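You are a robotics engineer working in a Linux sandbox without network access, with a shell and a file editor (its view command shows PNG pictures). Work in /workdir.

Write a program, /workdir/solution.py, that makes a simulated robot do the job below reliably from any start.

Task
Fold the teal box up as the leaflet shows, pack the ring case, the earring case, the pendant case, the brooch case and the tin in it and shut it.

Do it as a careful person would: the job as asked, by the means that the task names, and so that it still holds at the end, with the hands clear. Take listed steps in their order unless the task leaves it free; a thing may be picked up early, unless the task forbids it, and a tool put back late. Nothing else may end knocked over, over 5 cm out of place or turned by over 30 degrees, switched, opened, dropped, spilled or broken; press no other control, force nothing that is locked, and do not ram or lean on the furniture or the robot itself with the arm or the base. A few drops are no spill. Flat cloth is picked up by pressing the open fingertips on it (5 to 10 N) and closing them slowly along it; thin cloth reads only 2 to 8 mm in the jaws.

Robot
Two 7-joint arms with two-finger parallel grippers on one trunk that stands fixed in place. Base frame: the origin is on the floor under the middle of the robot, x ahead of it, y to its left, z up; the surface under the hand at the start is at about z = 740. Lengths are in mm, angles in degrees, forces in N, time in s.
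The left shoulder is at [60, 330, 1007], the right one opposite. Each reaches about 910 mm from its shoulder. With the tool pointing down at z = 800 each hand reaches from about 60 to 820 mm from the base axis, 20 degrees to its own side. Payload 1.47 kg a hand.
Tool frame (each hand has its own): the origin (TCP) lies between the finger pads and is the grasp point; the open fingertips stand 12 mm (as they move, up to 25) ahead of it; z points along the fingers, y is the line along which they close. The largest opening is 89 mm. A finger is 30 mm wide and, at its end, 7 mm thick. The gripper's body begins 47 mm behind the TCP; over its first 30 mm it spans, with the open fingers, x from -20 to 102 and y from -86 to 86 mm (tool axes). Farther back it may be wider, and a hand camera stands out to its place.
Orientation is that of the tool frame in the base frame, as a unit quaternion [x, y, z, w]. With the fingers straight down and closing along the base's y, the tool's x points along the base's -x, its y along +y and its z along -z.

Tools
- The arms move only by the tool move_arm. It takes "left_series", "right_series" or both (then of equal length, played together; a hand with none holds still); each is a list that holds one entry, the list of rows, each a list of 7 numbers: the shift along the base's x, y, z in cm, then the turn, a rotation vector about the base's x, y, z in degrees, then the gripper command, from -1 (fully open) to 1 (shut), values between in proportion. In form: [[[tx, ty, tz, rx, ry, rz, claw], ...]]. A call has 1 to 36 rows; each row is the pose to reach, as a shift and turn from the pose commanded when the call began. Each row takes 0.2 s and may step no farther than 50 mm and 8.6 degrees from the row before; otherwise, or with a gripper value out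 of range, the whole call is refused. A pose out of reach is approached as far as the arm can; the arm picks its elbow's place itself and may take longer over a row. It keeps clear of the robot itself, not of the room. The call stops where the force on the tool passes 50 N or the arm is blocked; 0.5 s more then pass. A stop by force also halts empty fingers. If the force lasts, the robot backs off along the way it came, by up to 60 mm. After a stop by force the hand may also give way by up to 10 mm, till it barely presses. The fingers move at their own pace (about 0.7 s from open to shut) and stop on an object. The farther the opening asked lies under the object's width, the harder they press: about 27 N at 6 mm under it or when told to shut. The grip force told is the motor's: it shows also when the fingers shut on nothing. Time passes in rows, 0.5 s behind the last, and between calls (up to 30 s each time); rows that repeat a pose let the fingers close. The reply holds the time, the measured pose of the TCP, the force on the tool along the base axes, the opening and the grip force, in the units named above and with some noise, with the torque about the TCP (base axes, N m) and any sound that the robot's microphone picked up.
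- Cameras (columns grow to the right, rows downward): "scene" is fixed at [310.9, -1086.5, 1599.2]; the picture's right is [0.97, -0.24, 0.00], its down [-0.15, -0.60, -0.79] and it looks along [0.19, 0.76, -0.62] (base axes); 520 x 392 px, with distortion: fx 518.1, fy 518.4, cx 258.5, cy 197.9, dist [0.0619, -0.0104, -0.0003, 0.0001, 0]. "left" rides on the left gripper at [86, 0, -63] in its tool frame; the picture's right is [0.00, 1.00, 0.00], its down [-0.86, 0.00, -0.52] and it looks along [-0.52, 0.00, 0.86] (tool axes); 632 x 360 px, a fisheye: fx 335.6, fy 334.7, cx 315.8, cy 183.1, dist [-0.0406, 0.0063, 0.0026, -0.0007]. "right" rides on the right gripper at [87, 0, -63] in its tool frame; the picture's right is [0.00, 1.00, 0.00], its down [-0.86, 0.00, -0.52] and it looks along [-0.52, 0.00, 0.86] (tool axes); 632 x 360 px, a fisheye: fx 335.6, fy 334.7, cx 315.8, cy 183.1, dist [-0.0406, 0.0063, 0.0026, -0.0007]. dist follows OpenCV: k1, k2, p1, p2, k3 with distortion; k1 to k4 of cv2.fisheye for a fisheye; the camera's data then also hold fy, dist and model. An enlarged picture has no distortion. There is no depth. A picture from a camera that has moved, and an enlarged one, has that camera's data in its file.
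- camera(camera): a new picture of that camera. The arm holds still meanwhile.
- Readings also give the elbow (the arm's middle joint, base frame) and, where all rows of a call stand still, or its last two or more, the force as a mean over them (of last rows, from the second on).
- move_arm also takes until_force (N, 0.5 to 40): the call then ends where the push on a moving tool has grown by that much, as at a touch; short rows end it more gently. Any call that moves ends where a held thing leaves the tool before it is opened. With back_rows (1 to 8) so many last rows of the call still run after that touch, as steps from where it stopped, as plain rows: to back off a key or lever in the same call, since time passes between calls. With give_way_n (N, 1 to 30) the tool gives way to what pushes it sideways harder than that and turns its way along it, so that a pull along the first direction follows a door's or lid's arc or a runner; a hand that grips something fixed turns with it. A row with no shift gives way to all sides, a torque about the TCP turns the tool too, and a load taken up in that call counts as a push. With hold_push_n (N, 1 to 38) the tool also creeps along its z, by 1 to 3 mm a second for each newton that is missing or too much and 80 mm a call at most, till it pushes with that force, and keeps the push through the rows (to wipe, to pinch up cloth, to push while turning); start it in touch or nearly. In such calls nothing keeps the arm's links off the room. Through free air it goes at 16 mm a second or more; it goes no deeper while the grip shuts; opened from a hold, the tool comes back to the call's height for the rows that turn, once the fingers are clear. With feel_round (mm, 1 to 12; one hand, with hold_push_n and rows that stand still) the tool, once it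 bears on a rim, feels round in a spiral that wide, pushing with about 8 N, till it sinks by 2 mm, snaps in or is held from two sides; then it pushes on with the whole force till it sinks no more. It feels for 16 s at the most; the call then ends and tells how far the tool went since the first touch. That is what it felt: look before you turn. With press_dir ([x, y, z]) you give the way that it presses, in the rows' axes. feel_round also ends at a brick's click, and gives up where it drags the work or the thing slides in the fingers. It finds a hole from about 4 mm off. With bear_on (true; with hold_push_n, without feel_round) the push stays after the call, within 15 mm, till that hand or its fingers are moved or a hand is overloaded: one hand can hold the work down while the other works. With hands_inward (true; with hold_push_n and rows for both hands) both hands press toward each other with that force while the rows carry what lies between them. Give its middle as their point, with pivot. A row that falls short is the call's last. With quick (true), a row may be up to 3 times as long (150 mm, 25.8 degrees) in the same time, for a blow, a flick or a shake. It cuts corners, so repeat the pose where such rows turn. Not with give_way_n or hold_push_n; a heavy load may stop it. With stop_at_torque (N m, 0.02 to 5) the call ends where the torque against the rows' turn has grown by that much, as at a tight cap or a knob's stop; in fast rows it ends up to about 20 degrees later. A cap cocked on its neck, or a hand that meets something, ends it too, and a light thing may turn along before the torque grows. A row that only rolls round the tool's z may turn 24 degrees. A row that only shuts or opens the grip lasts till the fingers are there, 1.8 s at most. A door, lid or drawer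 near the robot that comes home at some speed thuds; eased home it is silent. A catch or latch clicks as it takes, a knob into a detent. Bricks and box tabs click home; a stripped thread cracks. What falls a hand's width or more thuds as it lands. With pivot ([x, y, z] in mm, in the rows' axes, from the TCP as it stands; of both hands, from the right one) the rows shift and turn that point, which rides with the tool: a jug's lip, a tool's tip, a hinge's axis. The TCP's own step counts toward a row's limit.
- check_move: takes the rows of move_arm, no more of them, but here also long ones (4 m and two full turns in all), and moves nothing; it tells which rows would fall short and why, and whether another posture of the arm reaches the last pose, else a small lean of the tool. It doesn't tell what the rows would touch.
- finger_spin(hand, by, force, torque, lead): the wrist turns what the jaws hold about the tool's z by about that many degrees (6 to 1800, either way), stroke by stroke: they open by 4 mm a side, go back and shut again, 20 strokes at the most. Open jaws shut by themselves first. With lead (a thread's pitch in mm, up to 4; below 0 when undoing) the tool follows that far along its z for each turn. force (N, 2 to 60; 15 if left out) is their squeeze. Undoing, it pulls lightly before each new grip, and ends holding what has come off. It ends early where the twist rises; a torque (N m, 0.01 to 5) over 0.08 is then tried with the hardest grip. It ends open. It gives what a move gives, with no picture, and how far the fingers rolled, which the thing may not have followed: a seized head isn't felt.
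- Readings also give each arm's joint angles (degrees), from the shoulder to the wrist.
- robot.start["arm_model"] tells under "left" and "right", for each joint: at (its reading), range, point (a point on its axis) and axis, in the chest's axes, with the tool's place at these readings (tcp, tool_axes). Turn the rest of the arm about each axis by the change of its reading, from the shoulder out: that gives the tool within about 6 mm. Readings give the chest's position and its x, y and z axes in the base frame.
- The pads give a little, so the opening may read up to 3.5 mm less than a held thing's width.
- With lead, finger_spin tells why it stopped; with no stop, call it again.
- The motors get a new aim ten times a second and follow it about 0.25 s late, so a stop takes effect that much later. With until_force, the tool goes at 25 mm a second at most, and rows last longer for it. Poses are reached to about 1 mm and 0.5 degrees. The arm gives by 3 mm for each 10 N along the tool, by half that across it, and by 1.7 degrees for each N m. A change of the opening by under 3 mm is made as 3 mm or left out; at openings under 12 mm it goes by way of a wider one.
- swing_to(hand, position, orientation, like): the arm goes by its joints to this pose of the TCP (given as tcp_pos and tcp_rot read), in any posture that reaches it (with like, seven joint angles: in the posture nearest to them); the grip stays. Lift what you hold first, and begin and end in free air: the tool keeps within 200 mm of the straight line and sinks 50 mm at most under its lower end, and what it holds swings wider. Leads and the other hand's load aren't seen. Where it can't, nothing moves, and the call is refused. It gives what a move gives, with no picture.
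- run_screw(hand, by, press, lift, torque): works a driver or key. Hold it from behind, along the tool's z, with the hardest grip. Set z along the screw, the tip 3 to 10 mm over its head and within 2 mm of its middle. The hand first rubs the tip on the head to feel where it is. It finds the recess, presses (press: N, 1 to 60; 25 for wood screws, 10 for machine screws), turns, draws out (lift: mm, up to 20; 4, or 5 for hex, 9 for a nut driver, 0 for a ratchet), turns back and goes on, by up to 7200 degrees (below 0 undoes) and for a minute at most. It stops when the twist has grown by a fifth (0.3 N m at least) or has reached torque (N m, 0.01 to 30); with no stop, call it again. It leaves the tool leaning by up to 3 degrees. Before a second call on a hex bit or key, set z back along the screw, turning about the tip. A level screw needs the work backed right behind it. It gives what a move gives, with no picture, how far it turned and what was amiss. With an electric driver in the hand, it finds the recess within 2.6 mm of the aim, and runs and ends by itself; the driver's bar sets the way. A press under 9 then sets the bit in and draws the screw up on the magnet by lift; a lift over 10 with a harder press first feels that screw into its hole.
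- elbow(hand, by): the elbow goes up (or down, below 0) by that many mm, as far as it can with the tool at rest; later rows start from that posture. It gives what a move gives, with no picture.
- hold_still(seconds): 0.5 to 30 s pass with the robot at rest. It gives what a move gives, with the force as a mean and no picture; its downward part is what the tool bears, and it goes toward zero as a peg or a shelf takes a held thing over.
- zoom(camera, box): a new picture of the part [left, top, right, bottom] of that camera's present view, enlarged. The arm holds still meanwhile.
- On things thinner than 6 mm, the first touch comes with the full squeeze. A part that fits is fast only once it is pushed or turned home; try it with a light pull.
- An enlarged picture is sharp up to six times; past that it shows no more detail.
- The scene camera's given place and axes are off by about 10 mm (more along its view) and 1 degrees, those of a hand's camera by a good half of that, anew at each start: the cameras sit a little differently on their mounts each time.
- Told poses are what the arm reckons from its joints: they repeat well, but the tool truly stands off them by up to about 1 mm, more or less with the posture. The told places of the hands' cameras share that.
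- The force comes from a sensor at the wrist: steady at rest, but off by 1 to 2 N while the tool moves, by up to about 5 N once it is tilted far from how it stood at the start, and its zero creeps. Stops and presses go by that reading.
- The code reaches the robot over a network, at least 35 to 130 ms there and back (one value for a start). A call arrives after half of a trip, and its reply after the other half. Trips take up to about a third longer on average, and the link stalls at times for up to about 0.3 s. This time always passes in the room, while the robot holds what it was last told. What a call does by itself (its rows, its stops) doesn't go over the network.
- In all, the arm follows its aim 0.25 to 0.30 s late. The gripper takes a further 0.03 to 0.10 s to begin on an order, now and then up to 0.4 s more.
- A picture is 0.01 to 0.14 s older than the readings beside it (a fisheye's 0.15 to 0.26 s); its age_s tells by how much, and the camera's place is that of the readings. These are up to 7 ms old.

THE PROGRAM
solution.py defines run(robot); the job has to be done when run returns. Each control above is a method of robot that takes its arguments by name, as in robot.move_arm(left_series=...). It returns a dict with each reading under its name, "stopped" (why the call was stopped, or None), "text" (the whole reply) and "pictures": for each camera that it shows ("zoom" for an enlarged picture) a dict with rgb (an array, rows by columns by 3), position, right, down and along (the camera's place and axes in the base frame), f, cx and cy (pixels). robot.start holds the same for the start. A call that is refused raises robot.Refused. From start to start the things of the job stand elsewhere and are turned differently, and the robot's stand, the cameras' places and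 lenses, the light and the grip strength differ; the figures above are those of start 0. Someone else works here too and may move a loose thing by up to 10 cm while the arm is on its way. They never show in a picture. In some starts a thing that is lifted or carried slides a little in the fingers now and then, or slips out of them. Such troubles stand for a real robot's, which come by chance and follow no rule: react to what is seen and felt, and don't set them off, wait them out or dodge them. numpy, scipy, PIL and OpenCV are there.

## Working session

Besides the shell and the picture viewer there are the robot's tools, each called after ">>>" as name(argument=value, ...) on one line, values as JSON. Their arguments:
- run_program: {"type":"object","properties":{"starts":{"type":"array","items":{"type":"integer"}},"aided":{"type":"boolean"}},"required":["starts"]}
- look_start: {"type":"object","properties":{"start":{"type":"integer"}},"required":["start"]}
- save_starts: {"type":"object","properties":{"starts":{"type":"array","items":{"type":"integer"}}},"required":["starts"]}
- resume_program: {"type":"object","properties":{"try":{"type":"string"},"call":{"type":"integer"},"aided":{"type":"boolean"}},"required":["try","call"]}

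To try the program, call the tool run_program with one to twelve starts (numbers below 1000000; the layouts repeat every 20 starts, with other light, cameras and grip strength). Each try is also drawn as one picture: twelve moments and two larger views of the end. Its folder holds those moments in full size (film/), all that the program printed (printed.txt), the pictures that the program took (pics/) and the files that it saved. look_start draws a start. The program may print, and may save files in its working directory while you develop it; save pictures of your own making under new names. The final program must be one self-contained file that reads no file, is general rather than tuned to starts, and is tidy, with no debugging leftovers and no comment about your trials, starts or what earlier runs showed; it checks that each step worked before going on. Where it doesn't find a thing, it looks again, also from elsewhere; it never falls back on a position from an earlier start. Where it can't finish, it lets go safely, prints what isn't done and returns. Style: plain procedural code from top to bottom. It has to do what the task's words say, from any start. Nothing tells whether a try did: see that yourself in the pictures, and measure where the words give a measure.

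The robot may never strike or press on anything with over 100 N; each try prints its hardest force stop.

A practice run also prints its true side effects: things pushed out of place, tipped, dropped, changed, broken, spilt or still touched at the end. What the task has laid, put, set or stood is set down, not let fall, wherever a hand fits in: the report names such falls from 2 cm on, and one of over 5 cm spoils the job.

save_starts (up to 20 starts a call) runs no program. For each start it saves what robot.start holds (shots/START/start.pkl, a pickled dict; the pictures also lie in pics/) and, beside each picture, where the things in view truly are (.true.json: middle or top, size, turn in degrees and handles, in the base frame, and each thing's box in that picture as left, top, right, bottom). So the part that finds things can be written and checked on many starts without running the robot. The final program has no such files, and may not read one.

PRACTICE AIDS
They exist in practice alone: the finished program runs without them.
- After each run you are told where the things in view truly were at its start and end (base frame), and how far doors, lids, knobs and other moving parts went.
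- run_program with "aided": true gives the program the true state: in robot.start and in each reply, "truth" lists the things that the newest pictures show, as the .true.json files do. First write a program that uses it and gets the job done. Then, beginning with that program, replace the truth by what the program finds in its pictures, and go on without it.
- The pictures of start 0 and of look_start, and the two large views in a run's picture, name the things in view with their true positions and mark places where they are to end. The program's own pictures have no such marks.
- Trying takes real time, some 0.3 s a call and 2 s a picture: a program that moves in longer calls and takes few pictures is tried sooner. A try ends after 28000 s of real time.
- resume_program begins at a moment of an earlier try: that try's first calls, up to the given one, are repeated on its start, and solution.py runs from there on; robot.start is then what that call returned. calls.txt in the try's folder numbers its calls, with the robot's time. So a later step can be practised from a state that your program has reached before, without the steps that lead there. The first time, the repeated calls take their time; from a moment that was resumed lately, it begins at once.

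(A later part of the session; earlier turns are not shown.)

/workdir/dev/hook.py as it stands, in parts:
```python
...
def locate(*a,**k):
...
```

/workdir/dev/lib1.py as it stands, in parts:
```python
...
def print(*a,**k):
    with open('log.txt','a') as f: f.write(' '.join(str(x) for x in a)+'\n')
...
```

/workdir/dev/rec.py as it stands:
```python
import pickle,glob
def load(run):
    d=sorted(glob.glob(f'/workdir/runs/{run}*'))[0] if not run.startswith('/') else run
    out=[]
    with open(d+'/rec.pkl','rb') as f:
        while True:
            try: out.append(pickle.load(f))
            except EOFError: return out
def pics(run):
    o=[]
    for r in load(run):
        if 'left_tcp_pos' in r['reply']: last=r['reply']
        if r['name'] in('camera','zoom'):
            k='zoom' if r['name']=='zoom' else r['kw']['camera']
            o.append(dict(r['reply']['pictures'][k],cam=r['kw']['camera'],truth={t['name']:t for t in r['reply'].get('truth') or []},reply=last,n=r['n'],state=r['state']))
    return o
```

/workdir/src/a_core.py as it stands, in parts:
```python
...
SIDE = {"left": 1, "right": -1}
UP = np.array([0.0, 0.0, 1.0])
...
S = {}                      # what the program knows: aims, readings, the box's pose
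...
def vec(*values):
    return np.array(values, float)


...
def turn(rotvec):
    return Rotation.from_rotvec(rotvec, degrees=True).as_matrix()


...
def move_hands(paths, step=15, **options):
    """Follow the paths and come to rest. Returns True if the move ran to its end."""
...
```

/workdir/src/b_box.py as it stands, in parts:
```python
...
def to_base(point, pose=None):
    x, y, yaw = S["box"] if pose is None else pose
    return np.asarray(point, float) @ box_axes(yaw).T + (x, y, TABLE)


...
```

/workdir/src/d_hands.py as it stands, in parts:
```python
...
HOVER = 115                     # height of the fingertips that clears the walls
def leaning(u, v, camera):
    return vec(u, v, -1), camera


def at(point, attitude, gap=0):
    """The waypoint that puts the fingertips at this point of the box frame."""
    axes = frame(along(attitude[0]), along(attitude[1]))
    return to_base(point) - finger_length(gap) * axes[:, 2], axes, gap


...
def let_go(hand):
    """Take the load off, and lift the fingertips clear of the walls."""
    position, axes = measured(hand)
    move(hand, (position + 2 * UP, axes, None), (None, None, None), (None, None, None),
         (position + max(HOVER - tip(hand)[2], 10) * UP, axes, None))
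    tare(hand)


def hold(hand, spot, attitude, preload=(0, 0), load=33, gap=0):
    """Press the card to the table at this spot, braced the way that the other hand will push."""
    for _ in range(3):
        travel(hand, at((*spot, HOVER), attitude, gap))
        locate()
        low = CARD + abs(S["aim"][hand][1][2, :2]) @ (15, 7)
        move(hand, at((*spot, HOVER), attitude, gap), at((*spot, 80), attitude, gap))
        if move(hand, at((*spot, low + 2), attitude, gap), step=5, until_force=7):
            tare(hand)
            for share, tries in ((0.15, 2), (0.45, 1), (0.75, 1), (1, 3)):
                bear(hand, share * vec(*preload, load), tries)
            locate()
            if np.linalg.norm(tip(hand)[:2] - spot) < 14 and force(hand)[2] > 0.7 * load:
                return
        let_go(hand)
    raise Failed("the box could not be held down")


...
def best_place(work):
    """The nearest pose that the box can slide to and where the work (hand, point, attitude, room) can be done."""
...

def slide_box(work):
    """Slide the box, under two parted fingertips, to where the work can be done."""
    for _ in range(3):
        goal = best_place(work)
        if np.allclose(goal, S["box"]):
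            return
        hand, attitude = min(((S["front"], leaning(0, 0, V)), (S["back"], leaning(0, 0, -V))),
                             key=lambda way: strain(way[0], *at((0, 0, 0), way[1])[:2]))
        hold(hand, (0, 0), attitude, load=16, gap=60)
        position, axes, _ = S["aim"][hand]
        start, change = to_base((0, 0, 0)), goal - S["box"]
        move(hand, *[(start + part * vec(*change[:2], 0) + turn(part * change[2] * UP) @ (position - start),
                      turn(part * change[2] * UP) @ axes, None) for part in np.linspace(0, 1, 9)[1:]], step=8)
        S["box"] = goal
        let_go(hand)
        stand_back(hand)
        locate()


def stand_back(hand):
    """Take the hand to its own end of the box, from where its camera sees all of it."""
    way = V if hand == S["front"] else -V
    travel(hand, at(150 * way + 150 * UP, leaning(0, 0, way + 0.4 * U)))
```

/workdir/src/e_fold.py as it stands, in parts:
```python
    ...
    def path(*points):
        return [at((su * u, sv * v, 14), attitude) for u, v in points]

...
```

```bash
cd /workdir && dev/L 043
```

```text
=== 043_start1
MARK fold_sides  call 25 t 45.3 [9, 6, -1, 118, 0, 56, 40] [22, 2, 28, 123, -1, 54, 154]
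MARK slide_box  call 25 t 45.3 [9, 6, -1, 118, 0, 56, 40] [22, 2, 28, 123, -1, 54, 154]
  LOC 28 [453.5 141.1 -36.1] err [ 0.9 -0.8  0.2] 
  LOC 35 [454.1 140.4 -36.1] err [ 1.5 -1.6  0.3] 
   call 36 t 62.9 stopped in row 9 (left hand): the held thing left the tool;  []
  LOC 40 [490.2 193.4  -7.2] err [11.7 23.1 24.5] 
  LOC 43 [479.9 169.4 -31.7] err [ 1.3 -1.1  0. ] 
  LOC 50 [480.5 169.  -31.7] err [ 1.7 -1.4  0.1] 
   call 51 t 86.6 stopped in row 9 (left hand): the held thing left the tool;  []
  LOC 55 [431.3 151.1  -7.1] err [-17.2  -8.7  20.4] 
  LOC 58 [449.5 158.8 -27.2] err [ 0.9 -1.   0.2] 
  LOC 66 [450.5 158.2 -27.3] err [ 1.5 -1.4  0.2] 
   call 67 t 111.4 stopped in row 4 (left hand): the held thing left the tool;  []
  LOC 71 [431.3 150.   -6.4] err [-16.3  -9.2  20.7] 
  LOC 74 [447.2 158.7 -27.1] err [-0.4 -0.5  0.1] 
  LOC 84 [448.3 159.6 -26.9] err [-0.9 -0.5 -0. ] 
MARK fold_side left far call 84 t 133.3 [20, -14, -15, 141, -4, 53, 73] [49, 27, 4, 124, 10, 12, 159]
  carry 38 9.0 3.3 [148.   38.7  37. ]
  carry 60 5.8 3.3 [142.6  35.1  36.3]
  over 147 138.3 [ 3.5 -0.7  4.6]
  over 150 140.7 [ 2.6 -0.8  6.7]
  over 153 142.1 [ 3.2 -1.2  7.8]
  over 156 143.8 [ 2.3 -1.2  9.8]
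  over 159 146.0 [ 2.  -1.1 11.1]
  LOC 118 [446.5 160.2 -25.4] err [-2.5 -0.5 -0. ] fs=84/81 fbe=-8/0
  LOC 123 [448.2 160.  -25.1] err [-0.9  0.3  0.4] fs=84/81 ffe=-8/0 fbe=-8/-9
  LOC 133 [450.3 158.9 -25.4] err [ 1.4 -0.9 -0. ] fs=84/84 ffe=-8/-10
MARK fold_side right near call 133 t 212.6 [18, 19, -8, 130, 31, 38, 50] [48, 5, -1, 120, 0, 55, 141]
   call 135 t 223.9  ['right hand out of reach, approached as far as the arm can: row 12 (row 12: the arm would meet the other arm; short by 4.0 mm and 6.0 degrees)']
nd, at(hinge + (length + 15) * out + HOVER * UP, attitude))
    ~~~~~~^^^^^^^^^^^^^^^^^^^^^^^^^^^^^^^^^^^^^^^^^^^^^^^^^^^^^^^^^^^^^^
  File "solution.py", line 561, in travel
    move(hand, (vec(*p0[:2], top), R0, None), (vec(*(p0 + p1)[:2] / 2, top), halfway, gap),
    ~~~~^^^^^^^^^^^^^^^^^^^^^^^^^^^^^^^^^^^^^^^^^^^^^^^^^^^^^^^^^^^^^^^^^^^^^^^^^^^^^^^^^^^
         (vec(*p1[:2], top), R1, gap), waypoint, step=35)
         ^^^^^^^^^^^^^^^^^^^^^^^^^^^^^^^^^^^^^^^^^^^^^^^^
  File "solution.py", line 148, in move
    return move_hands({hand: waypoints}, **options)
  File "solution.py", line 139, in move_hands
    raise Failed("a pose was out of reach")
<run_path>.Failed: a pose was out of reach

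MARK end call 135 t 223.9 [18, 19, -8, 130, 31, 38, 50] [34, 24, 36, 99, -12, 60, -144]
```

```bash
cd /workdir && python3 - <<'E'
s=open('src/d_hands.py').read()
i=s.index('def slide_box'); j=s.index('def stand_back')
s=s[:i]+'''def slide_box(work):
    """Slide the box, under the fingertips of both hands, to where the work can be done."""
    for _ in range(2):
        goal = best_place(work)
        if np.allclose(goal, S["box"]):
            return
        hold(S["back"], (0, -170), leaning(0, 0, U - V), load=12)
        hold(S["front"], (0, 10), leaning(0, 0, U + V), load=12)
        start, change = to_base((0, 0, 0)), goal - S["box"]
        steps = [(part * vec(*change[:2], 0), turn(part * change[2] * UP)) for part in np.linspace(0, 1.04, 9)[1:]]
        move_hands({hand: [(start + by + spin @ (position - start), spin @ axes, None) for by, spin in steps]
                    for hand, (position, axes, _) in S["aim"].items()}, step=8)
        S["box"] = goal
        for hand in SIDE:
            let_go(hand)
            stand_back(hand)
        locate()


'''+s[j:]
s=s.replace("load=33, gap=0):","load=33):").replace(", attitude, gap))\n        locate",", attitude))\n        locate").replace("at((*spot, HOVER), attitude, gap), at((*spot, 80), attitude, gap))","at((*spot, HOVER), attitude), at((*spot, 80), attitude))").replace("low + 2), attitude, gap)","low + 2), attitude)")
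open('src/d_hands.py','w').write(s)
E
sed -n '/^def hold/,/^def strain/p' src/d_hands.py; dev/B
```

```text
def hold(hand, spot, attitude, preload=(0, 0), load=33):
    """Press the card to the table at this spot, braced the way that the other hand will push."""
    for _ in range(3):
        travel(hand, at((*spot, HOVER), attitude))
        locate()
        low = CARD + abs(S["aim"][hand][1][2, :2]) @ (15, 7)
        move(hand, at((*spot, HOVER), attitude), at((*spot, 80), attitude))
        if move(hand, at((*spot, low + 2), attitude), step=5, until_force=7):
            tare(hand)
            for share, tries in ((0.15, 2), (0.45, 1), (0.75, 1), (1, 3)):
                bear(hand, share * vec(*preload, load), tries)
            locate()
            if np.linalg.norm(tip(hand)[:2] - spot) < 14 and force(hand)[2] > 0.7 * load:
                return
        let_go(hand)
    raise Failed("the box could not be held down")


def strain(hand, position, axes):
```

>>> run_program(starts=[1,12], aided=true)

```text
start 1: the program ran to its end; ended at 459 s after 277 calls; force stops 0; side effects: order box is still touched; order box front is still touched; order box inner is still touched; picture: runs/044_start1/film.png
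truly, at the start (base frame, mm): teal box middle [453.0, 142.0, 741.0], turned 144.0 degrees; ring case middle [555.0, 439.0, 756.0], turned -121.0 degrees; teal box inside top [452.0, 141.0, 743.0], turned 144.0 degrees; earring case middle [405.0, 417.0, 753.0], turned -133.0 degrees; pendant case middle [384.0, 560.0, 753.0], turned 70.0 degrees; brooch case middle [514.0, -178.0, 754.0], turned 130.0 degrees; tin middle [336.0, -277.0, 752.0], turned 109.0 degrees; teal box left back ear middle [494.0, -22.0, 741.0], turned to 0.0 degrees (shut 90.0, open 0.0); teal box back wall middle [387.0, 53.0, 741.0], turned to -0.0 degrees (shut 90.0, open 0.0); teal box left side middle [558.0, 65.0, 741.0], turned to 0.0 degrees (shut 90.0, open 0.0); teal box left lid wing middle [419.0, -106.0, 741.0], turned to 0.0 degrees (shut 90.0, open 0.0); teal box lid middle [325.0, -32.0, 741.0], turned to -0.0 degrees (shut 90.0, open 0.0); teal box left front ear middle [621.0, 152.0, 741.0], turned to -0.0 degrees (shut 90.0, open 0.0); teal box right back ear middle [284.0, 132.0, 741.0], turned to 0.0 degrees (shut 90.0, open 0.0); teal box lid flap middle [265.0, -114.0, 741.0], turned to 0.0 degrees (shut 90.0, open 0.0); leaflet middle [767.0, 0.0, 873.0], turned -105.0 degrees
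truly, at the end (base frame, mm): teal box middle [450.0, 162.0, 741.0], turned 170.0 degrees; ring case middle [555.0, 439.0, 756.0], turned -121.0 degrees; teal box inside top [450.0, 161.0, 743.0], turned 170.0 degrees; earring case middle [405.0, 417.0, 753.0], turned -133.0 degrees; pendant case middle [384.0, 560.0, 753.0], turned 70.0 degrees; brooch case middle [515.0, -179.0, 754.0], turned 130.0 degrees; teal box front wall middle [464.0, 243.0, 771.0], turned to 90.4 degrees (shut 90.0, open 0.0); teal box inner wall middle [463.0, 235.0, 775.0], turned to 120.1 degrees (shut 90.0, open 0.0); teal box left front ear middle [536.0, 227.0, 772.0], turned to 89.9 degrees (shut 90.0, open 0.0); teal box wall top middle [463.0, 239.0, 801.0], turned to 55.6 degrees (shut 90.0, open 0.0); teal box back wall middle [432.0, 53.0, 741.0], turned to 0.0 degrees (shut 90.0, open 0.0); teal box right back ear middle [363.0, 91.0, 772.0], turned to 76.8 degrees (shut 90.0, open 0.0); teal box left back ear middle [509.0, 66.0, 772.0], turned to 76.8 degrees (shut 90.0, open 0.0); teal box left side middle [552.0, 145.0, 771.0], turned to 87.8 degrees (shut 90.0, open 0.0); teal box right front ear middle [391.0, 252.0, 772.0], turned to 89.9 degrees (shut 90.0, open 0.0); teal box right side middle [349.0, 179.0, 771.0], turned to 87.7 degrees (shut 90.0, open 0.0)
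truly, parts that move: teal box left back ear turns from 90 (shut) to 0 (open) degrees: 0 at the start, -27.9 to 148.4 on the way, 76.8 at the end; teal box back wall turns from 90 (shut) to 0 (open) degrees: -0 at the start, -0 to -0 on the way, 0 at the end; teal box left side turns from 90 (shut) to 0 (open) degrees: 0 at the start, 0 to 147.1 on the way, 87.8 at the end; teal box left lid wing turns from 90 (shut) to 0 (open) degrees: 0 at the start, 0 to 0.1 on the way, 0.1 at the end; teal box lid turns from 90 (shut) to 0 (open) degrees: -0 at the start, -0 to -0 on the way, -0 at the end; teal box left front ear turns from 90 (shut) to 0 (open) degrees: -0 at the start, -27.9 to 149.1 on the way, 89.9 at the end; teal box right back ear turns from 90 (shut) to 0 (open) degrees: 0 at the start, -23.8 to 148 on the way, 76.8 at the end; teal box lid flap turns from 90 (shut) to 0 (open) degrees: 0 at the start, 0 to 0 on the way, 0 at the end

start 12: the program ran to its end; ended at 409 s after 243 calls; force stops 0; side effects: order box is still touched; order box front is still touched; order box inner is still touched; picture: runs/044_start12/film.png
truly, at the start (base frame, mm): teal box middle [579.0, -55.0, 741.0], turned 6.0 degrees; ring case middle [535.0, 372.0, 756.0], turned 177.0 degrees; teal box inside top [579.0, -54.0, 743.0], turned 6.0 degrees; earring case middle [696.0, 507.0, 753.0], turned 13.0 degrees; pendant case middle [427.0, 357.0, 753.0], turned 87.0 degrees; brooch case middle [435.0, -238.0, 754.0], turned -26.0 degrees; tin middle [536.0, -342.0, 752.0], turned -148.0 degrees; teal box lid flap middle [545.0, 260.0, 741.0], turned to 0.0 degrees (shut 90.0, open 0.0); teal box left lid wing middle [437.0, 150.0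, 741.0], turned to 0.0 degrees (shut 90.0, open 0.0); teal box lid middle [556.0, 160.0, 741.0], turned to 0.0 degrees (shut 90.0, open 0.0); teal box left side middle [449.0, -69.0, 741.0], turned to 0.0 degrees (shut 90.0, open 0.0); teal box left front ear middle [461.0, -176.0, 741.0], turned to -0.0 degrees (shut 90.0, open 0.0); teal box left back ear middle [438.0, 38.0, 741.0], turned to 0.0 degrees (shut 90.0, open 0.0); teal box front wall middle [591.0, -165.0, 741.0], turned to -0.0 degrees (shut 90.0, open 0.0); teal box back wall middle [567.0, 55.0, 741.0], turned to -0.0 degrees (shut 90.0, open 0.0); teal box right lid wing middle [674.0, 176.0, 741.0], turned to 0.0 degrees (shut 90.0, open 0.0)
truly, at the end (base frame, mm): teal box middle [526.0, -25.0, 741.0], turned 10.0 degrees; teal box inside top [525.0, -23.0, 743.0], turned 10.0 degrees; brooch case middle [426.0, -240.0, 754.0], turned -23.0 degrees; tin middle [536.0, -342.0, 752.0], turned -148.0 degrees; teal box front wall middle [539.0, -105.0, 771.0], turned to 90.4 degrees (shut 90.0, open 0.0); teal box inner wall middle [538.0, -97.0, 775.0], turned to 120.3 degrees (shut 90.0, open 0.0); teal box right front ear middle [611.0, -90.0, 772.0], turned to 89.9 degrees (shut 90.0, open 0.0); teal box wall top middle [539.0, -102.0, 802.0], turned to 55.4 degrees (shut 90.0, open 0.0); teal box back wall middle [507.0, 84.0, 741.0], turned to 0.0 degrees (shut 90.0, open 0.0); teal box left back ear middle [438.0, 46.0, 772.0], turned to 76.5 degrees (shut 90.0, open 0.0); teal box right back ear middle [584.0, 71.0, 772.0], turned to 76.5 degrees (shut 90.0, open 0.0); teal box right side middle [627.0, -8.0, 771.0], turned to 87.7 degrees (shut 90.0, open 0.0); teal box left front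 ear middle [467.0, -114.0, 772.0], turned to 89.9 degrees (shut 90.0, open 0.0); teal box left side middle [424.0, -42.0, 771.0], turned to 87.7 degrees (shut 90.0, open 0.0); teal box lid middle [489.0, 188.0, 741.0], turned to -0.0 degrees (shut 90.0, open 0.0); teal box left lid wing middle [371.0, 171.0, 742.0], turned to 0.0 degrees (shut 90.0, open 0.0)
truly, parts that move: teal box lid flap turns from 90 (shut) to 0 (open) degrees: 0 at the start, 0 to 0 on the way, 0 at the end; teal box left lid wing turns from 90 (shut) to 0 (open) degrees: 0 at the start, 0 to 0.1 on the way, 0 at the end; teal box lid turns from 90 (shut) to 0 (open) degrees: 0 at the start, 0 to 0 on the way, -0 at the end; teal box left side turns from 90 (shut) to 0 (open) degrees: 0 at the start, 0 to 145.9 on the way, 87.7 at the end; teal box left front ear turns from 90 (shut) to 0 (open) degrees: -0 at the start, -25.5 to 148.3 on the way, 89.9 at the end; teal box left back ear turns from 90 (shut) to 0 (open) degrees: 0 at the start, -25.5 to 147.8 on the way, 76.5 at the end; teal box front wall turns from 90 (shut) to 0 (open) degrees: -0 at the start, -0 to 90.4 on the way, 90.4 at the end; teal box back wall turns from 90 (shut) to 0 (open) degrees: -0 at the start, -0 to -0 on the way, 0 at the end
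```

```bash
cd /workdir && dev/L 044_start1 170; dev/L 044_start12 170 | grep -v "over\|MARK\|   T"
```

```text
=== 044_start1
MARK fold_sides  call 25 t 44.5 [8, 6, 0, 119, 0, 55, 40] [22, 3, 27, 123, -2, 55, 154]
MARK slide_box  call 25 t 44.5 [8, 6, 0, 119, 0, 55, 40] [22, 3, 27, 123, -2, 55, 154]
  LOC 28 [452.9 140.8 -36.2] err [ 0.3 -1.1  0. ] 
  LOC 35 [452.4 140.8 -36.2] err [-0.2 -1.3 -0. ] 
  LOC 38 [452.2 143.5 -35.7] err [-0.6  1.4  0.6] 
  LOC 46 [456.3 142.3 -36.1] err [3.5 0.2 0.2] 
  LOC 53 [492.1 191.5  -7.7] err [-6.  11.  12.1] 
  LOC 56 [498.3 179.7 -19.9] err [ 0.2 -0.8 -0. ] 
  LOC 63 [497.9 179.9 -19.6] err [-0.2 -0.7  0.1] 
  LOC 66 [497.1 181.1 -19.3] err [-1.1  0.3  0.4] 
  LOC 74 [500.  182.7 -20.1] err [ 1.6  1.8 -0.4] 
  LOC 81 [425.3 151.6  -7.8] err [-17.4  -0.7   4.5] 
  LOC 84 [443.  151.7 -12.4] err [ 0.2 -0.6 -0. ] 
  LOC 94 [443.9 152.6 -12.1] err [-0.6 -0.5  0.2] 
MARK fold_side left far call 94 t 149.0 [12, -15, -7, 142, -2, 53, 70] [23, 29, 25, 124, -9, 14, 154]
  carry 38 9.5 3.2 [147.9  37.9  37.4]
  carry 60 3.8 2.9 [141.2  34.6  36.6]
  over 147 137.9 [2.5 0.1 6. ]
  over 150 139.9 [2.8 0.4 7.1]
  over 153 141.5 [2.5 0.5 8. ]
  over 156 143.0 [ 0.7  0.8 11.5]
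  over 159 145.0 [ 0.5  0.8 12.3]
  over 162 147.0 [-0.3  0.9 14.2]
  LOC 129 [442.9 153.3 -10.8] err [-1.8 -0.7  0. ] fs=75/72 fbe=-10/0
  LOC 134 [443.6 153.1 -10.5] err [-1.1 -1.   0.2] fs=75/71 ffe=-10/0 fbe=-10/-11
  LOC 144 [445.4 153.1 -10.7] err [ 0.7 -1.   0.1] fs=75/74 ffe=-10/-11
MARK fold_side right near call 144 t 227.9 [16, 14, -4, 137, 35, 31, 60] [11, 8, 34, 118, -6, 56, 126]
  carry 38 11.0 3.9 [-149.3  -38.    35.1]
  carry 60 7.2 3.5 [-141.6  -33.9   37.1]
  over 147 139.4 [-5.1 -1.7  4.6]
  over 150 142.0 [-5.2 -2.9  5.9]
  over 153 143.8 [-5.9 -4.3  7.7]
  over 156 146.3 [-6.5 -4.4  9. ]
  LOC 176 [448.8 153.1  -9.5] err [ 2.  -0.3 -0.2] fs=75/75 ffe=-10/-10 ns=83/79 nfe=-8/0 nbe=-8/0
MARK fold_ears  call 176 t 281.0 [16, 14, -4, 137, 35, 31, 60] [35, 7, 9, 117, -1, 56, 123]
MARK fold_ear right far back call 176 t 281.0 [16, 14, -4, 137, 35, 31, 60] [35, 7, 9, 117, -1, 56, 123]
  ear [-0.6 -0.2  0.2]
  LOC 183 [447.7 152.6  -9.3] err [ 1.5 -0.8 -0.1] fs=79/79 ffe=-10/-11 fbe=77/78 ns=83/80 nfe=-8/-8
MARK fold_ear right near back call 183 t 302.3 [16, 14, -4, 137, 35, 31, 60] [35, 8, 8, 116, -1, 56, 121]
  ear [ 0.2 -0.5  0.2]
  LOC 190 [447.8 153.5  -9.4] err [ 1.8  0.1 -0.1] fs=79/79 ffe=-10/-11 fbe=77/77 ns=78/76 nfe=-8/-8 nbe=77/78
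  LOC 195 [445.7 152.1  -9.2] err [ 0.3 -1.3 -0.1] fs=79/79 ffe=-10/-11 fbe=77/77 ns=78/76 nbe=77/77
  LOC 205 [448.9 157.4  -9.3] err [ 0.  -1.4 -0. ] fs=79/79 fbe=77/77 ns=78/75 nbe=77/77
MARK fold_ear left far front call 205 t 345.6 [12, -8, -8, 134, -1, 53, 64] [39, 31, 9, 115, 12, 19, 135]
  ear [-0.4  0.4  0.1]
  LOC 212 [449.3 159.4  -9.2] err [ 0.2 -1.3 -0. ] fs=80/80 ffe=77/78 fbe=77/77 ns=78/75 nbe=77/77
MARK fold_ear left near front call 212 t 366.9 [8, -7, -4, 134, -1, 53, 63] [39, 32, 10, 115, 12, 19, 135]
  ear [0.4 0.4 0.2]
  LOC 219 [449.4 160.   -9.2] err [ 0.4 -1.5 -0. ] fs=80/80 ffe=77/78 fbe=77/77 ns=78/76 nfe=77/78 nbe=77/77
MARK fold_front  call 219 t 388.3 [11, -7, -8, 134, -1, 53, 63] [39, 32, 10, 115, 12, 19, 135]
  carry 38 14.5 4.1 [ 40.2 197.4  36.2]
  carry 60 17.4 7.2 [ 39.7 190.4  41.6]
front up [-0.1  0.3  2.7]
      T  fw=88 wt=16 iw=44 fs=78 ffe=89 fbe=77 ns=76 nfe=89 nbe=77 (array([ 0.2, -0.4]), np.float64(-0.4), 0)
roll 40 80 [40.2 67.  82.5] 58.2 [-0.  -0.5  4.4]
      T  fw=90 wt=15 iw=56 fs=78 ffe=92 fbe=77 ns=77 nfe=92 nbe=77 (array([ 0.2, -0.4]), np.float64(-0.4), 0)
roll 39 68 [40.2 66.4 70.4] 58.2 [-0.8 -0.7  4.5]
      T  fw=89 wt=13 iw=74 fs=78 ffe=89 fbe=77 ns=77 nfe=89 nbe=77 (array([ 0.4, -0.4]), np.float64(-0.4), 0)
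roll 40 57 [40.3 65.4 62.5] 59.2 [-3.5 -3.  10.7]
      T  fw=89 wt=10 iw=86 fs=78 ffe=89 fbe=77 ns=78 nfe=89 nbe=77 (array([ 0.4, -0.2]), np.float64(-0.3), 0)
roll 43 49 [40.4 64.5 57. ] 54.7 [-6.1 -4.6 15.4]
      T  fw=90 wt=9 iw=93 fs=79 ffe=90 fbe=77 ns=79 nfe=90 nbe=77 (array([ 0.4, -0.2]), np.float64(-0.3), 0)
roll 46 41 [40.4 61.3 51.4] 46.4 [-7.4 -6.1 20.6]
      T  fw=90 wt=11 iw=99 fs=80 ffe=90 fbe=77 ns=80 nfe=90 nbe=77 (array([ 0.6, -0.2]), np.float64(-0.3), 0)
roll 51 34 [40.9 62.  47.4] 41.6 [-8.9 -6.9 25. ]
      T  fw=90 wt=12 iw=105 fs=81 ffe=90 fbe=77 ns=81 nfe=90 nbe=77 (array([ 0.8, -0.1]), np.float64(-0.4), 0)
roll 57 28 [41.5 63.9 41. ] 38.1 [-9.4 -8.3 25.6]
      T  fw=90 wt=16 iw=110 fs=83 ffe=90 fbe=77 ns=83 nfe=90 nbe=77 (array([ 0.8, -0.1]), np.float64(-0.4), 0)
roll 64 22 [41.6 65.6 35.2] 34.6 [-8.4 -9.7 26. ]
      T  fw=90 wt=23 iw=113 fs=84 ffe=90 fbe=77 ns=84 nfe=90 nbe=77 (array([ 0.8, -0.1]), np.float64(-0.4), 0)
roll 70 15 [41.6 69.6 27.5] 27.2 [-9.3 -9.8 27.2]
      T  fw=89 wt=37 iw=114 fs=86 ffe=90 fbe=77 ns=86 nfe=90 nbe=77 (array([ 0.8, -0.1]), np.float64(-0.4), 0)
roll 73 8 [42.5 74.9 20. ] 15.4 [-9.9 -4.9 28.5]
      T  fw=90 wt=53 iw=119 fs=87 ffe=90 fbe=77 ns=87 nfe=90 nbe=77 (array([0.9, 0.1]), np.float64(-0.7), 0)
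   call 266 t 452.3 stopped in row 2 (left hand): the held thing left the tool;  []
sink [35.6 76.4  8.4] 9.6 [ 0.3  1.5 -1.1]
      T  fw=90 wt=57 iw=123 fs=88 ffe=90 fbe=77 ns=88 nfe=90 nbe=77 (array([ 0.4, -1.6]), np.float64(-0.4), 0)
sink [36.6 76.6  8.1] 13.4 [-1.3  1.5  2.5]
      T  fw=90 wt=55 iw=120 fs=88 ffe=90 fbe=77 ns=88 nfe=90 nbe=77 (array([1. , 0.9]), np.float64(-0.4), 0)
sink [36.7 76.7  8. ] 13.4 [-0.6  1.8  4. ]
      T  fw=90 wt=55 iw=120 fs=88 ffe=90 fbe=77 ns=88 nfe=90 nbe=77 (array([1. , 0.9]), np.float64(-0.4), 0)
sink [36.7 77.1  6.7] 13.1 [0.4 1.3 4.5]
      T  fw=90 wt=55 iw=120 fs=88 ffe=90 fbe=77 ns=88 nfe=90 nbe=77 (array([1. , 0.9]), np.float64(-0.4), 0)
sink [36.8 77.   5.5] 12.8 [0.  1.  5.5]
      T  fw=90 wt=55 iw=120 fs=88 ffe=90 fbe=77 ns=88 nfe=90 nbe=77 (array([1. , 0.9]), np.float64(-0.4), 0)
sink [36.8 77.   3.6] 13.1 [-1.6  2.   7.2]
      T  fw=90 wt=56 iw=120 fs=88 ffe=90 fbe=77 ns=88 nfe=90 nbe=77 (array([1. , 0.9]), np.float64(-0.4), 0)
MARK end call 277 t 459.1 [18, 16, -5, 134, 4, 29, 1] [39, 32, 9, 115, 12, 19, 135]
=== 044_start12
  LOC 28 [579.7 -55.    6.3] err [ 0.7 -0.   0. ] 
  LOC 35 [580.2 -54.8   6. ] err [ 1.4  0.4 -0.1] 
  LOC 38 [578.8 -56.8   5.8] err [-0.3 -1.6 -0.4] 
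  LOC 46 [581.2 -57.1   6.2] err [ 2.2 -1.7  0.1] 
  LOC 53 [519.4 -19.   12.9] err [ 1.   0.3 -0.1] 
  LOC 56 [519.3 -19.   12.8] err [ 1.1  0.4 -0.1] 
  LOC 66 [522.  -19.3  12.9] err [1.  0.4 0.1] 
  carry 38 9.5 3.2 [148.3  39.8  36.9]
  carry 60 5.0 3.2 [141.9  34.9  37.4]
  LOC 99 [520.1 -20.6  11.2] err [-0.9  0.2  0. ] fs=85/83 fbe=-10/0
  LOC 104 [520.3 -21.4  10.8] err [-0.9 -0.4 -0.4] fs=85/83 ffe=-10/0 fbe=-10/-11
  LOC 115 [522.1 -21.   11.1] err [ 1.1 -0.2 -0. ] fs=85/85 ffe=-10/-11 fbe=-10/-11
  carry 38 11.2 3.8 [-150.   -38.6   35.2]
  carry 60 7.3 3.4 [-142.2  -34.8   37.7]
  LOC 146 [525.  -19.9   9.9] err [ 1.8 -0.3  0.4] fs=85/85 ffe=-10/-10 ns=83/80 nfe=-9/0 nbe=-9/0
  ear [-0.8 -0.3  0.2]
  LOC 153 [524.3 -20.5   9.9] err [ 1.4 -0.8  0.5] fs=80/80 ffe=-10/-10 fbe=77/78 ns=83/81 nfe=-9/-9
  ear [ 0.4 -0.3 -0. ]
  LOC 160 [524.3 -20.5   9.9] err [ 1.5 -0.9  0.4] fs=80/80 ffe=-10/-10 fbe=77/77 ns=78/77 nfe=-9/-9 nbe=77/78
  LOC 165 [523.2 -19.5   9.4] err [ 1.2  0.3 -0. ] fs=80/80 ffe=-10/-10 fbe=77/77 ns=78/75 nfe=-9/-10 nbe=77/77
  LOC 175 [524.9 -21.8   9.5] err [ 0.7  0.5 -0.1] fs=80/80 fbe=76/82 ns=78/76 nbe=76/78
  ear [-0.4  0.4  0.2]
  LOC 182 [525.  -23.1   9.5] err [ 0.8  0.7 -0.1] fs=80/80 ffe=78/79 fbe=76/82 ns=78/76 nbe=76/78
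  ear [0.2 0.5 0.1]
  LOC 189 [525.  -24.    9.5] err [0.8 0.6 0. ] fs=80/80 ffe=78/78 fbe=76/81 ns=79/78 nfe=77/78 nbe=76/80
  carry 38 14.0 3.5 [ 39.6 197.4  37.8]
  carry 60 15.0 7.2 [ 39.9 192.5  40.9]
front up [-0.7  0.3  2.7]
roll 40 80 [40.8 68.1 81.9] 58.4 [ 0.3 -0.7  3.8]
roll 39 68 [40.3 67.6 69.6] 58.4 [-0.7 -0.3  4.3]
roll 40 57 [40.7 64.2 62. ] 59.2 [-3.4 -2.6  9.2]
roll 43 49 [40.6 63.6 56.1] 54.0 [-4.3 -3.8 12.2]
roll 46 41 [40.9 60.9 50.8] 46.1 [-5.9 -4.1 16.4]
roll 51 34 [40.9 62.4 47.3] 42.0 [-8.7 -2.8 21.7]
roll 57 28 [41.7 64.3 44. ] 37.9 [-10.2  -3.4  25.9]
roll 64 22 [41.9 66.4 38.4] 34.4 [-9.9 -4.5 27. ]
roll 70 15 [42.2 69.4 31.4] 28.8 [-11.2  -4.7  29.4]
roll 73 8 [42.4 72.9 25.5] 21.6 [-11.6  -2.5  31.7]
sink [36.6 77.  10.3] 12.7 [ 3.9 -1.3 11.5]
   call 238 t 406.2 stopped in row 3 (right hand): the held thing left the tool; []
sink [34.8 77.7  4.4] 12.7 [ 0.3 -1.6  3.5]
sink [35.8 77.5  4.1] 13.2 [-1.9  1.2  3.9]
sink [35.8 77.5  3.4] 13.2 [-0.9  1.2  4.4]
```

```bash
cd /workdir && python3 - <<'E'
import sys; sys.path.insert(0,'dev')
from rec import *
import numpy as np
np.set_printoptions(suppress=True,precision=1,linewidth=200)
for run,ns in (('044_start1',(44,47,72,75)),('044_start12',(44,47))):
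  R=load('/workdir/runs/'+run)
  for r in R:
    if r['n'] in ns and 'left_tcp_pos' in r['reply']:
        q=r['reply']; print(r['n'],r['name'],[ (h,np.array(q[h+'_tcp_pos']),np.array(q[h+'_contact_force']),np.array(q[h+'_moment'])) for h in('left','right')], len(r['kw'].get('left_series',[[]])[0]))
E
ls -la --time-style=full-iso runs/044_start1 | head -8
```

```text
44 move_arm [('left', array([458.3, 150. , 766.8]), array([-1.5,  1.1, 11.1]), array([-0. ,  0.1,  0. ])), ('right', array([352.4,   4.2, 767. ]), array([-0.6, -1.6,  9.8]), array([0., 0., 0.]))] 3
47 move_arm [('left', array([493.1, 200.3, 767. ]), array([-1.3, -2.9,  9.4]), array([-0.1,  0. , -0. ])), ('right', array([477.9,  23.2, 767.1]), array([-4.4, -0.9,  9.2]), array([-0. ,  0.1, -0. ]))] 23
72 move_arm [('left', array([501. , 190.6, 766.8]), array([-0.6,  1.3, 10.1]), array([-0.,  0., -0.])), ('right', array([440.7,  20.4, 767.2]), array([-1. , -2.2, 10.4]), array([-0. ,  0.1, -0. ]))] 3
75 move_arm [('left', array([418.1, 158.9, 766.7]), array([ 4.7,  2.4, 11. ]), array([ 0.1, -0.1, -0. ])), ('right', array([403.7, -19.7, 766.9]), array([1.8, 2.5, 9. ]), array([0. , 0.1, 0. ]))] 18
44 move_arm [('left', array([560.6, 113.6, 767. ]), array([-0.9,  0.7,  9. ]), array([0. , 0.1, 0. ])), ('right', array([579.9, -64.6, 766.9]), array([-2.1, -0.8, 10.5]), array([-0. ,  0.1, -0. ]))] 0
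47 move_arm [('left', array([464. , 150.2, 766.9]), array([ 3.5, -0.4,  7.5]), array([-0., -0.,  0.])), ('right', array([512.4, -25.2, 767. ]), array([ 3.4, -3.5,  9.7]), array([0., 0., 0.]))] 18
total 49360
drwxr-xr-x  4 agent agent     4096 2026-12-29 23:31:42.128654174 +0000 .
drwxr-xr-x 64 agent agent     4096 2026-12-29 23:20:21.688625474 +0000 ..
-rw-r--r--  1 agent agent     5509 1970-01-01 00:00:00.000000000 +0000 calls.txt
drwxr-xr-x  2 agent agent     4096 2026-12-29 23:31:42.024654169 +0000 film
-rw-r--r--  1 agent agent  1409538 1970-01-01 00:00:00.000000000 +0000 film.png
-rw-r--r--  1 agent agent     6017 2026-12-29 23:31:05.569033535 +0000 log.txt
drwxr-xr-x  2 agent agent     4096 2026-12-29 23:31:05.558627677 +0000 pics
```

```bash
cd /workdir && stat -c '%n %y' solution.py runs/044_start*/log.txt runs/044_start*/film.png runs/043*/film.png runs/04[01]_start*/film.png; nproc; head -3 runs/044_start1/calls.txt; tail -3 runs/044_start1/calls.txt
```

```text
solution.py 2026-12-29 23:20:10.397042400 +0000
runs/044_start1/log.txt 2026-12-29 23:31:05.569033535 +0000
runs/044_start12/log.txt 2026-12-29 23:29:46.125640272 +0000
runs/044_start1/film.png 1970-01-01 00:00:00.000000000 +0000
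runs/044_start12/film.png 1970-01-01 00:00:00.000000000 +0000
runs/043_start1/film.png 1970-01-01 00:00:00.000000000 +0000
runs/040_start0/film.png 1970-01-01 00:00:00.000000000 +0000
runs/040_start3/film.png 1970-01-01 00:00:00.000000000 +0000
runs/040_start4/film.png 1970-01-01 00:00:00.000000000 +0000
runs/040_start6/film.png 1970-01-01 00:00:00.000000000 +0000
runs/040_start7/film.png 1970-01-01 00:00:00.000000000 +0000
runs/040_start8/film.png 1970-01-01 00:00:00.000000000 +0000
runs/040_start9/film.png 1970-01-01 00:00:00.000000000 +0000
runs/041_start10/film.png 1970-01-01 00:00:00.000000000 +0000
runs/041_start11/film.png 1970-01-01 00:00:00.000000000 +0000
runs/041_start13/film.png 1970-01-01 00:00:00.000000000 +0000
runs/041_start14/film.png 1970-01-01 00:00:00.000000000 +0000
runs/041_start15/film.png 1970-01-01 00:00:00.000000000 +0000
runs/041_start17/film.png 1970-01-01 00:00:00.000000000 +0000
runs/041_start19/film.png 1970-01-01 00:00:00.000000000 +0000
2
1 2.0 s move_arm
2 6.8 s swing_to
3 9.3 s swing_to
275 457.9 s camera
276 459.1 s move_arm
277 459.1 s camera
```

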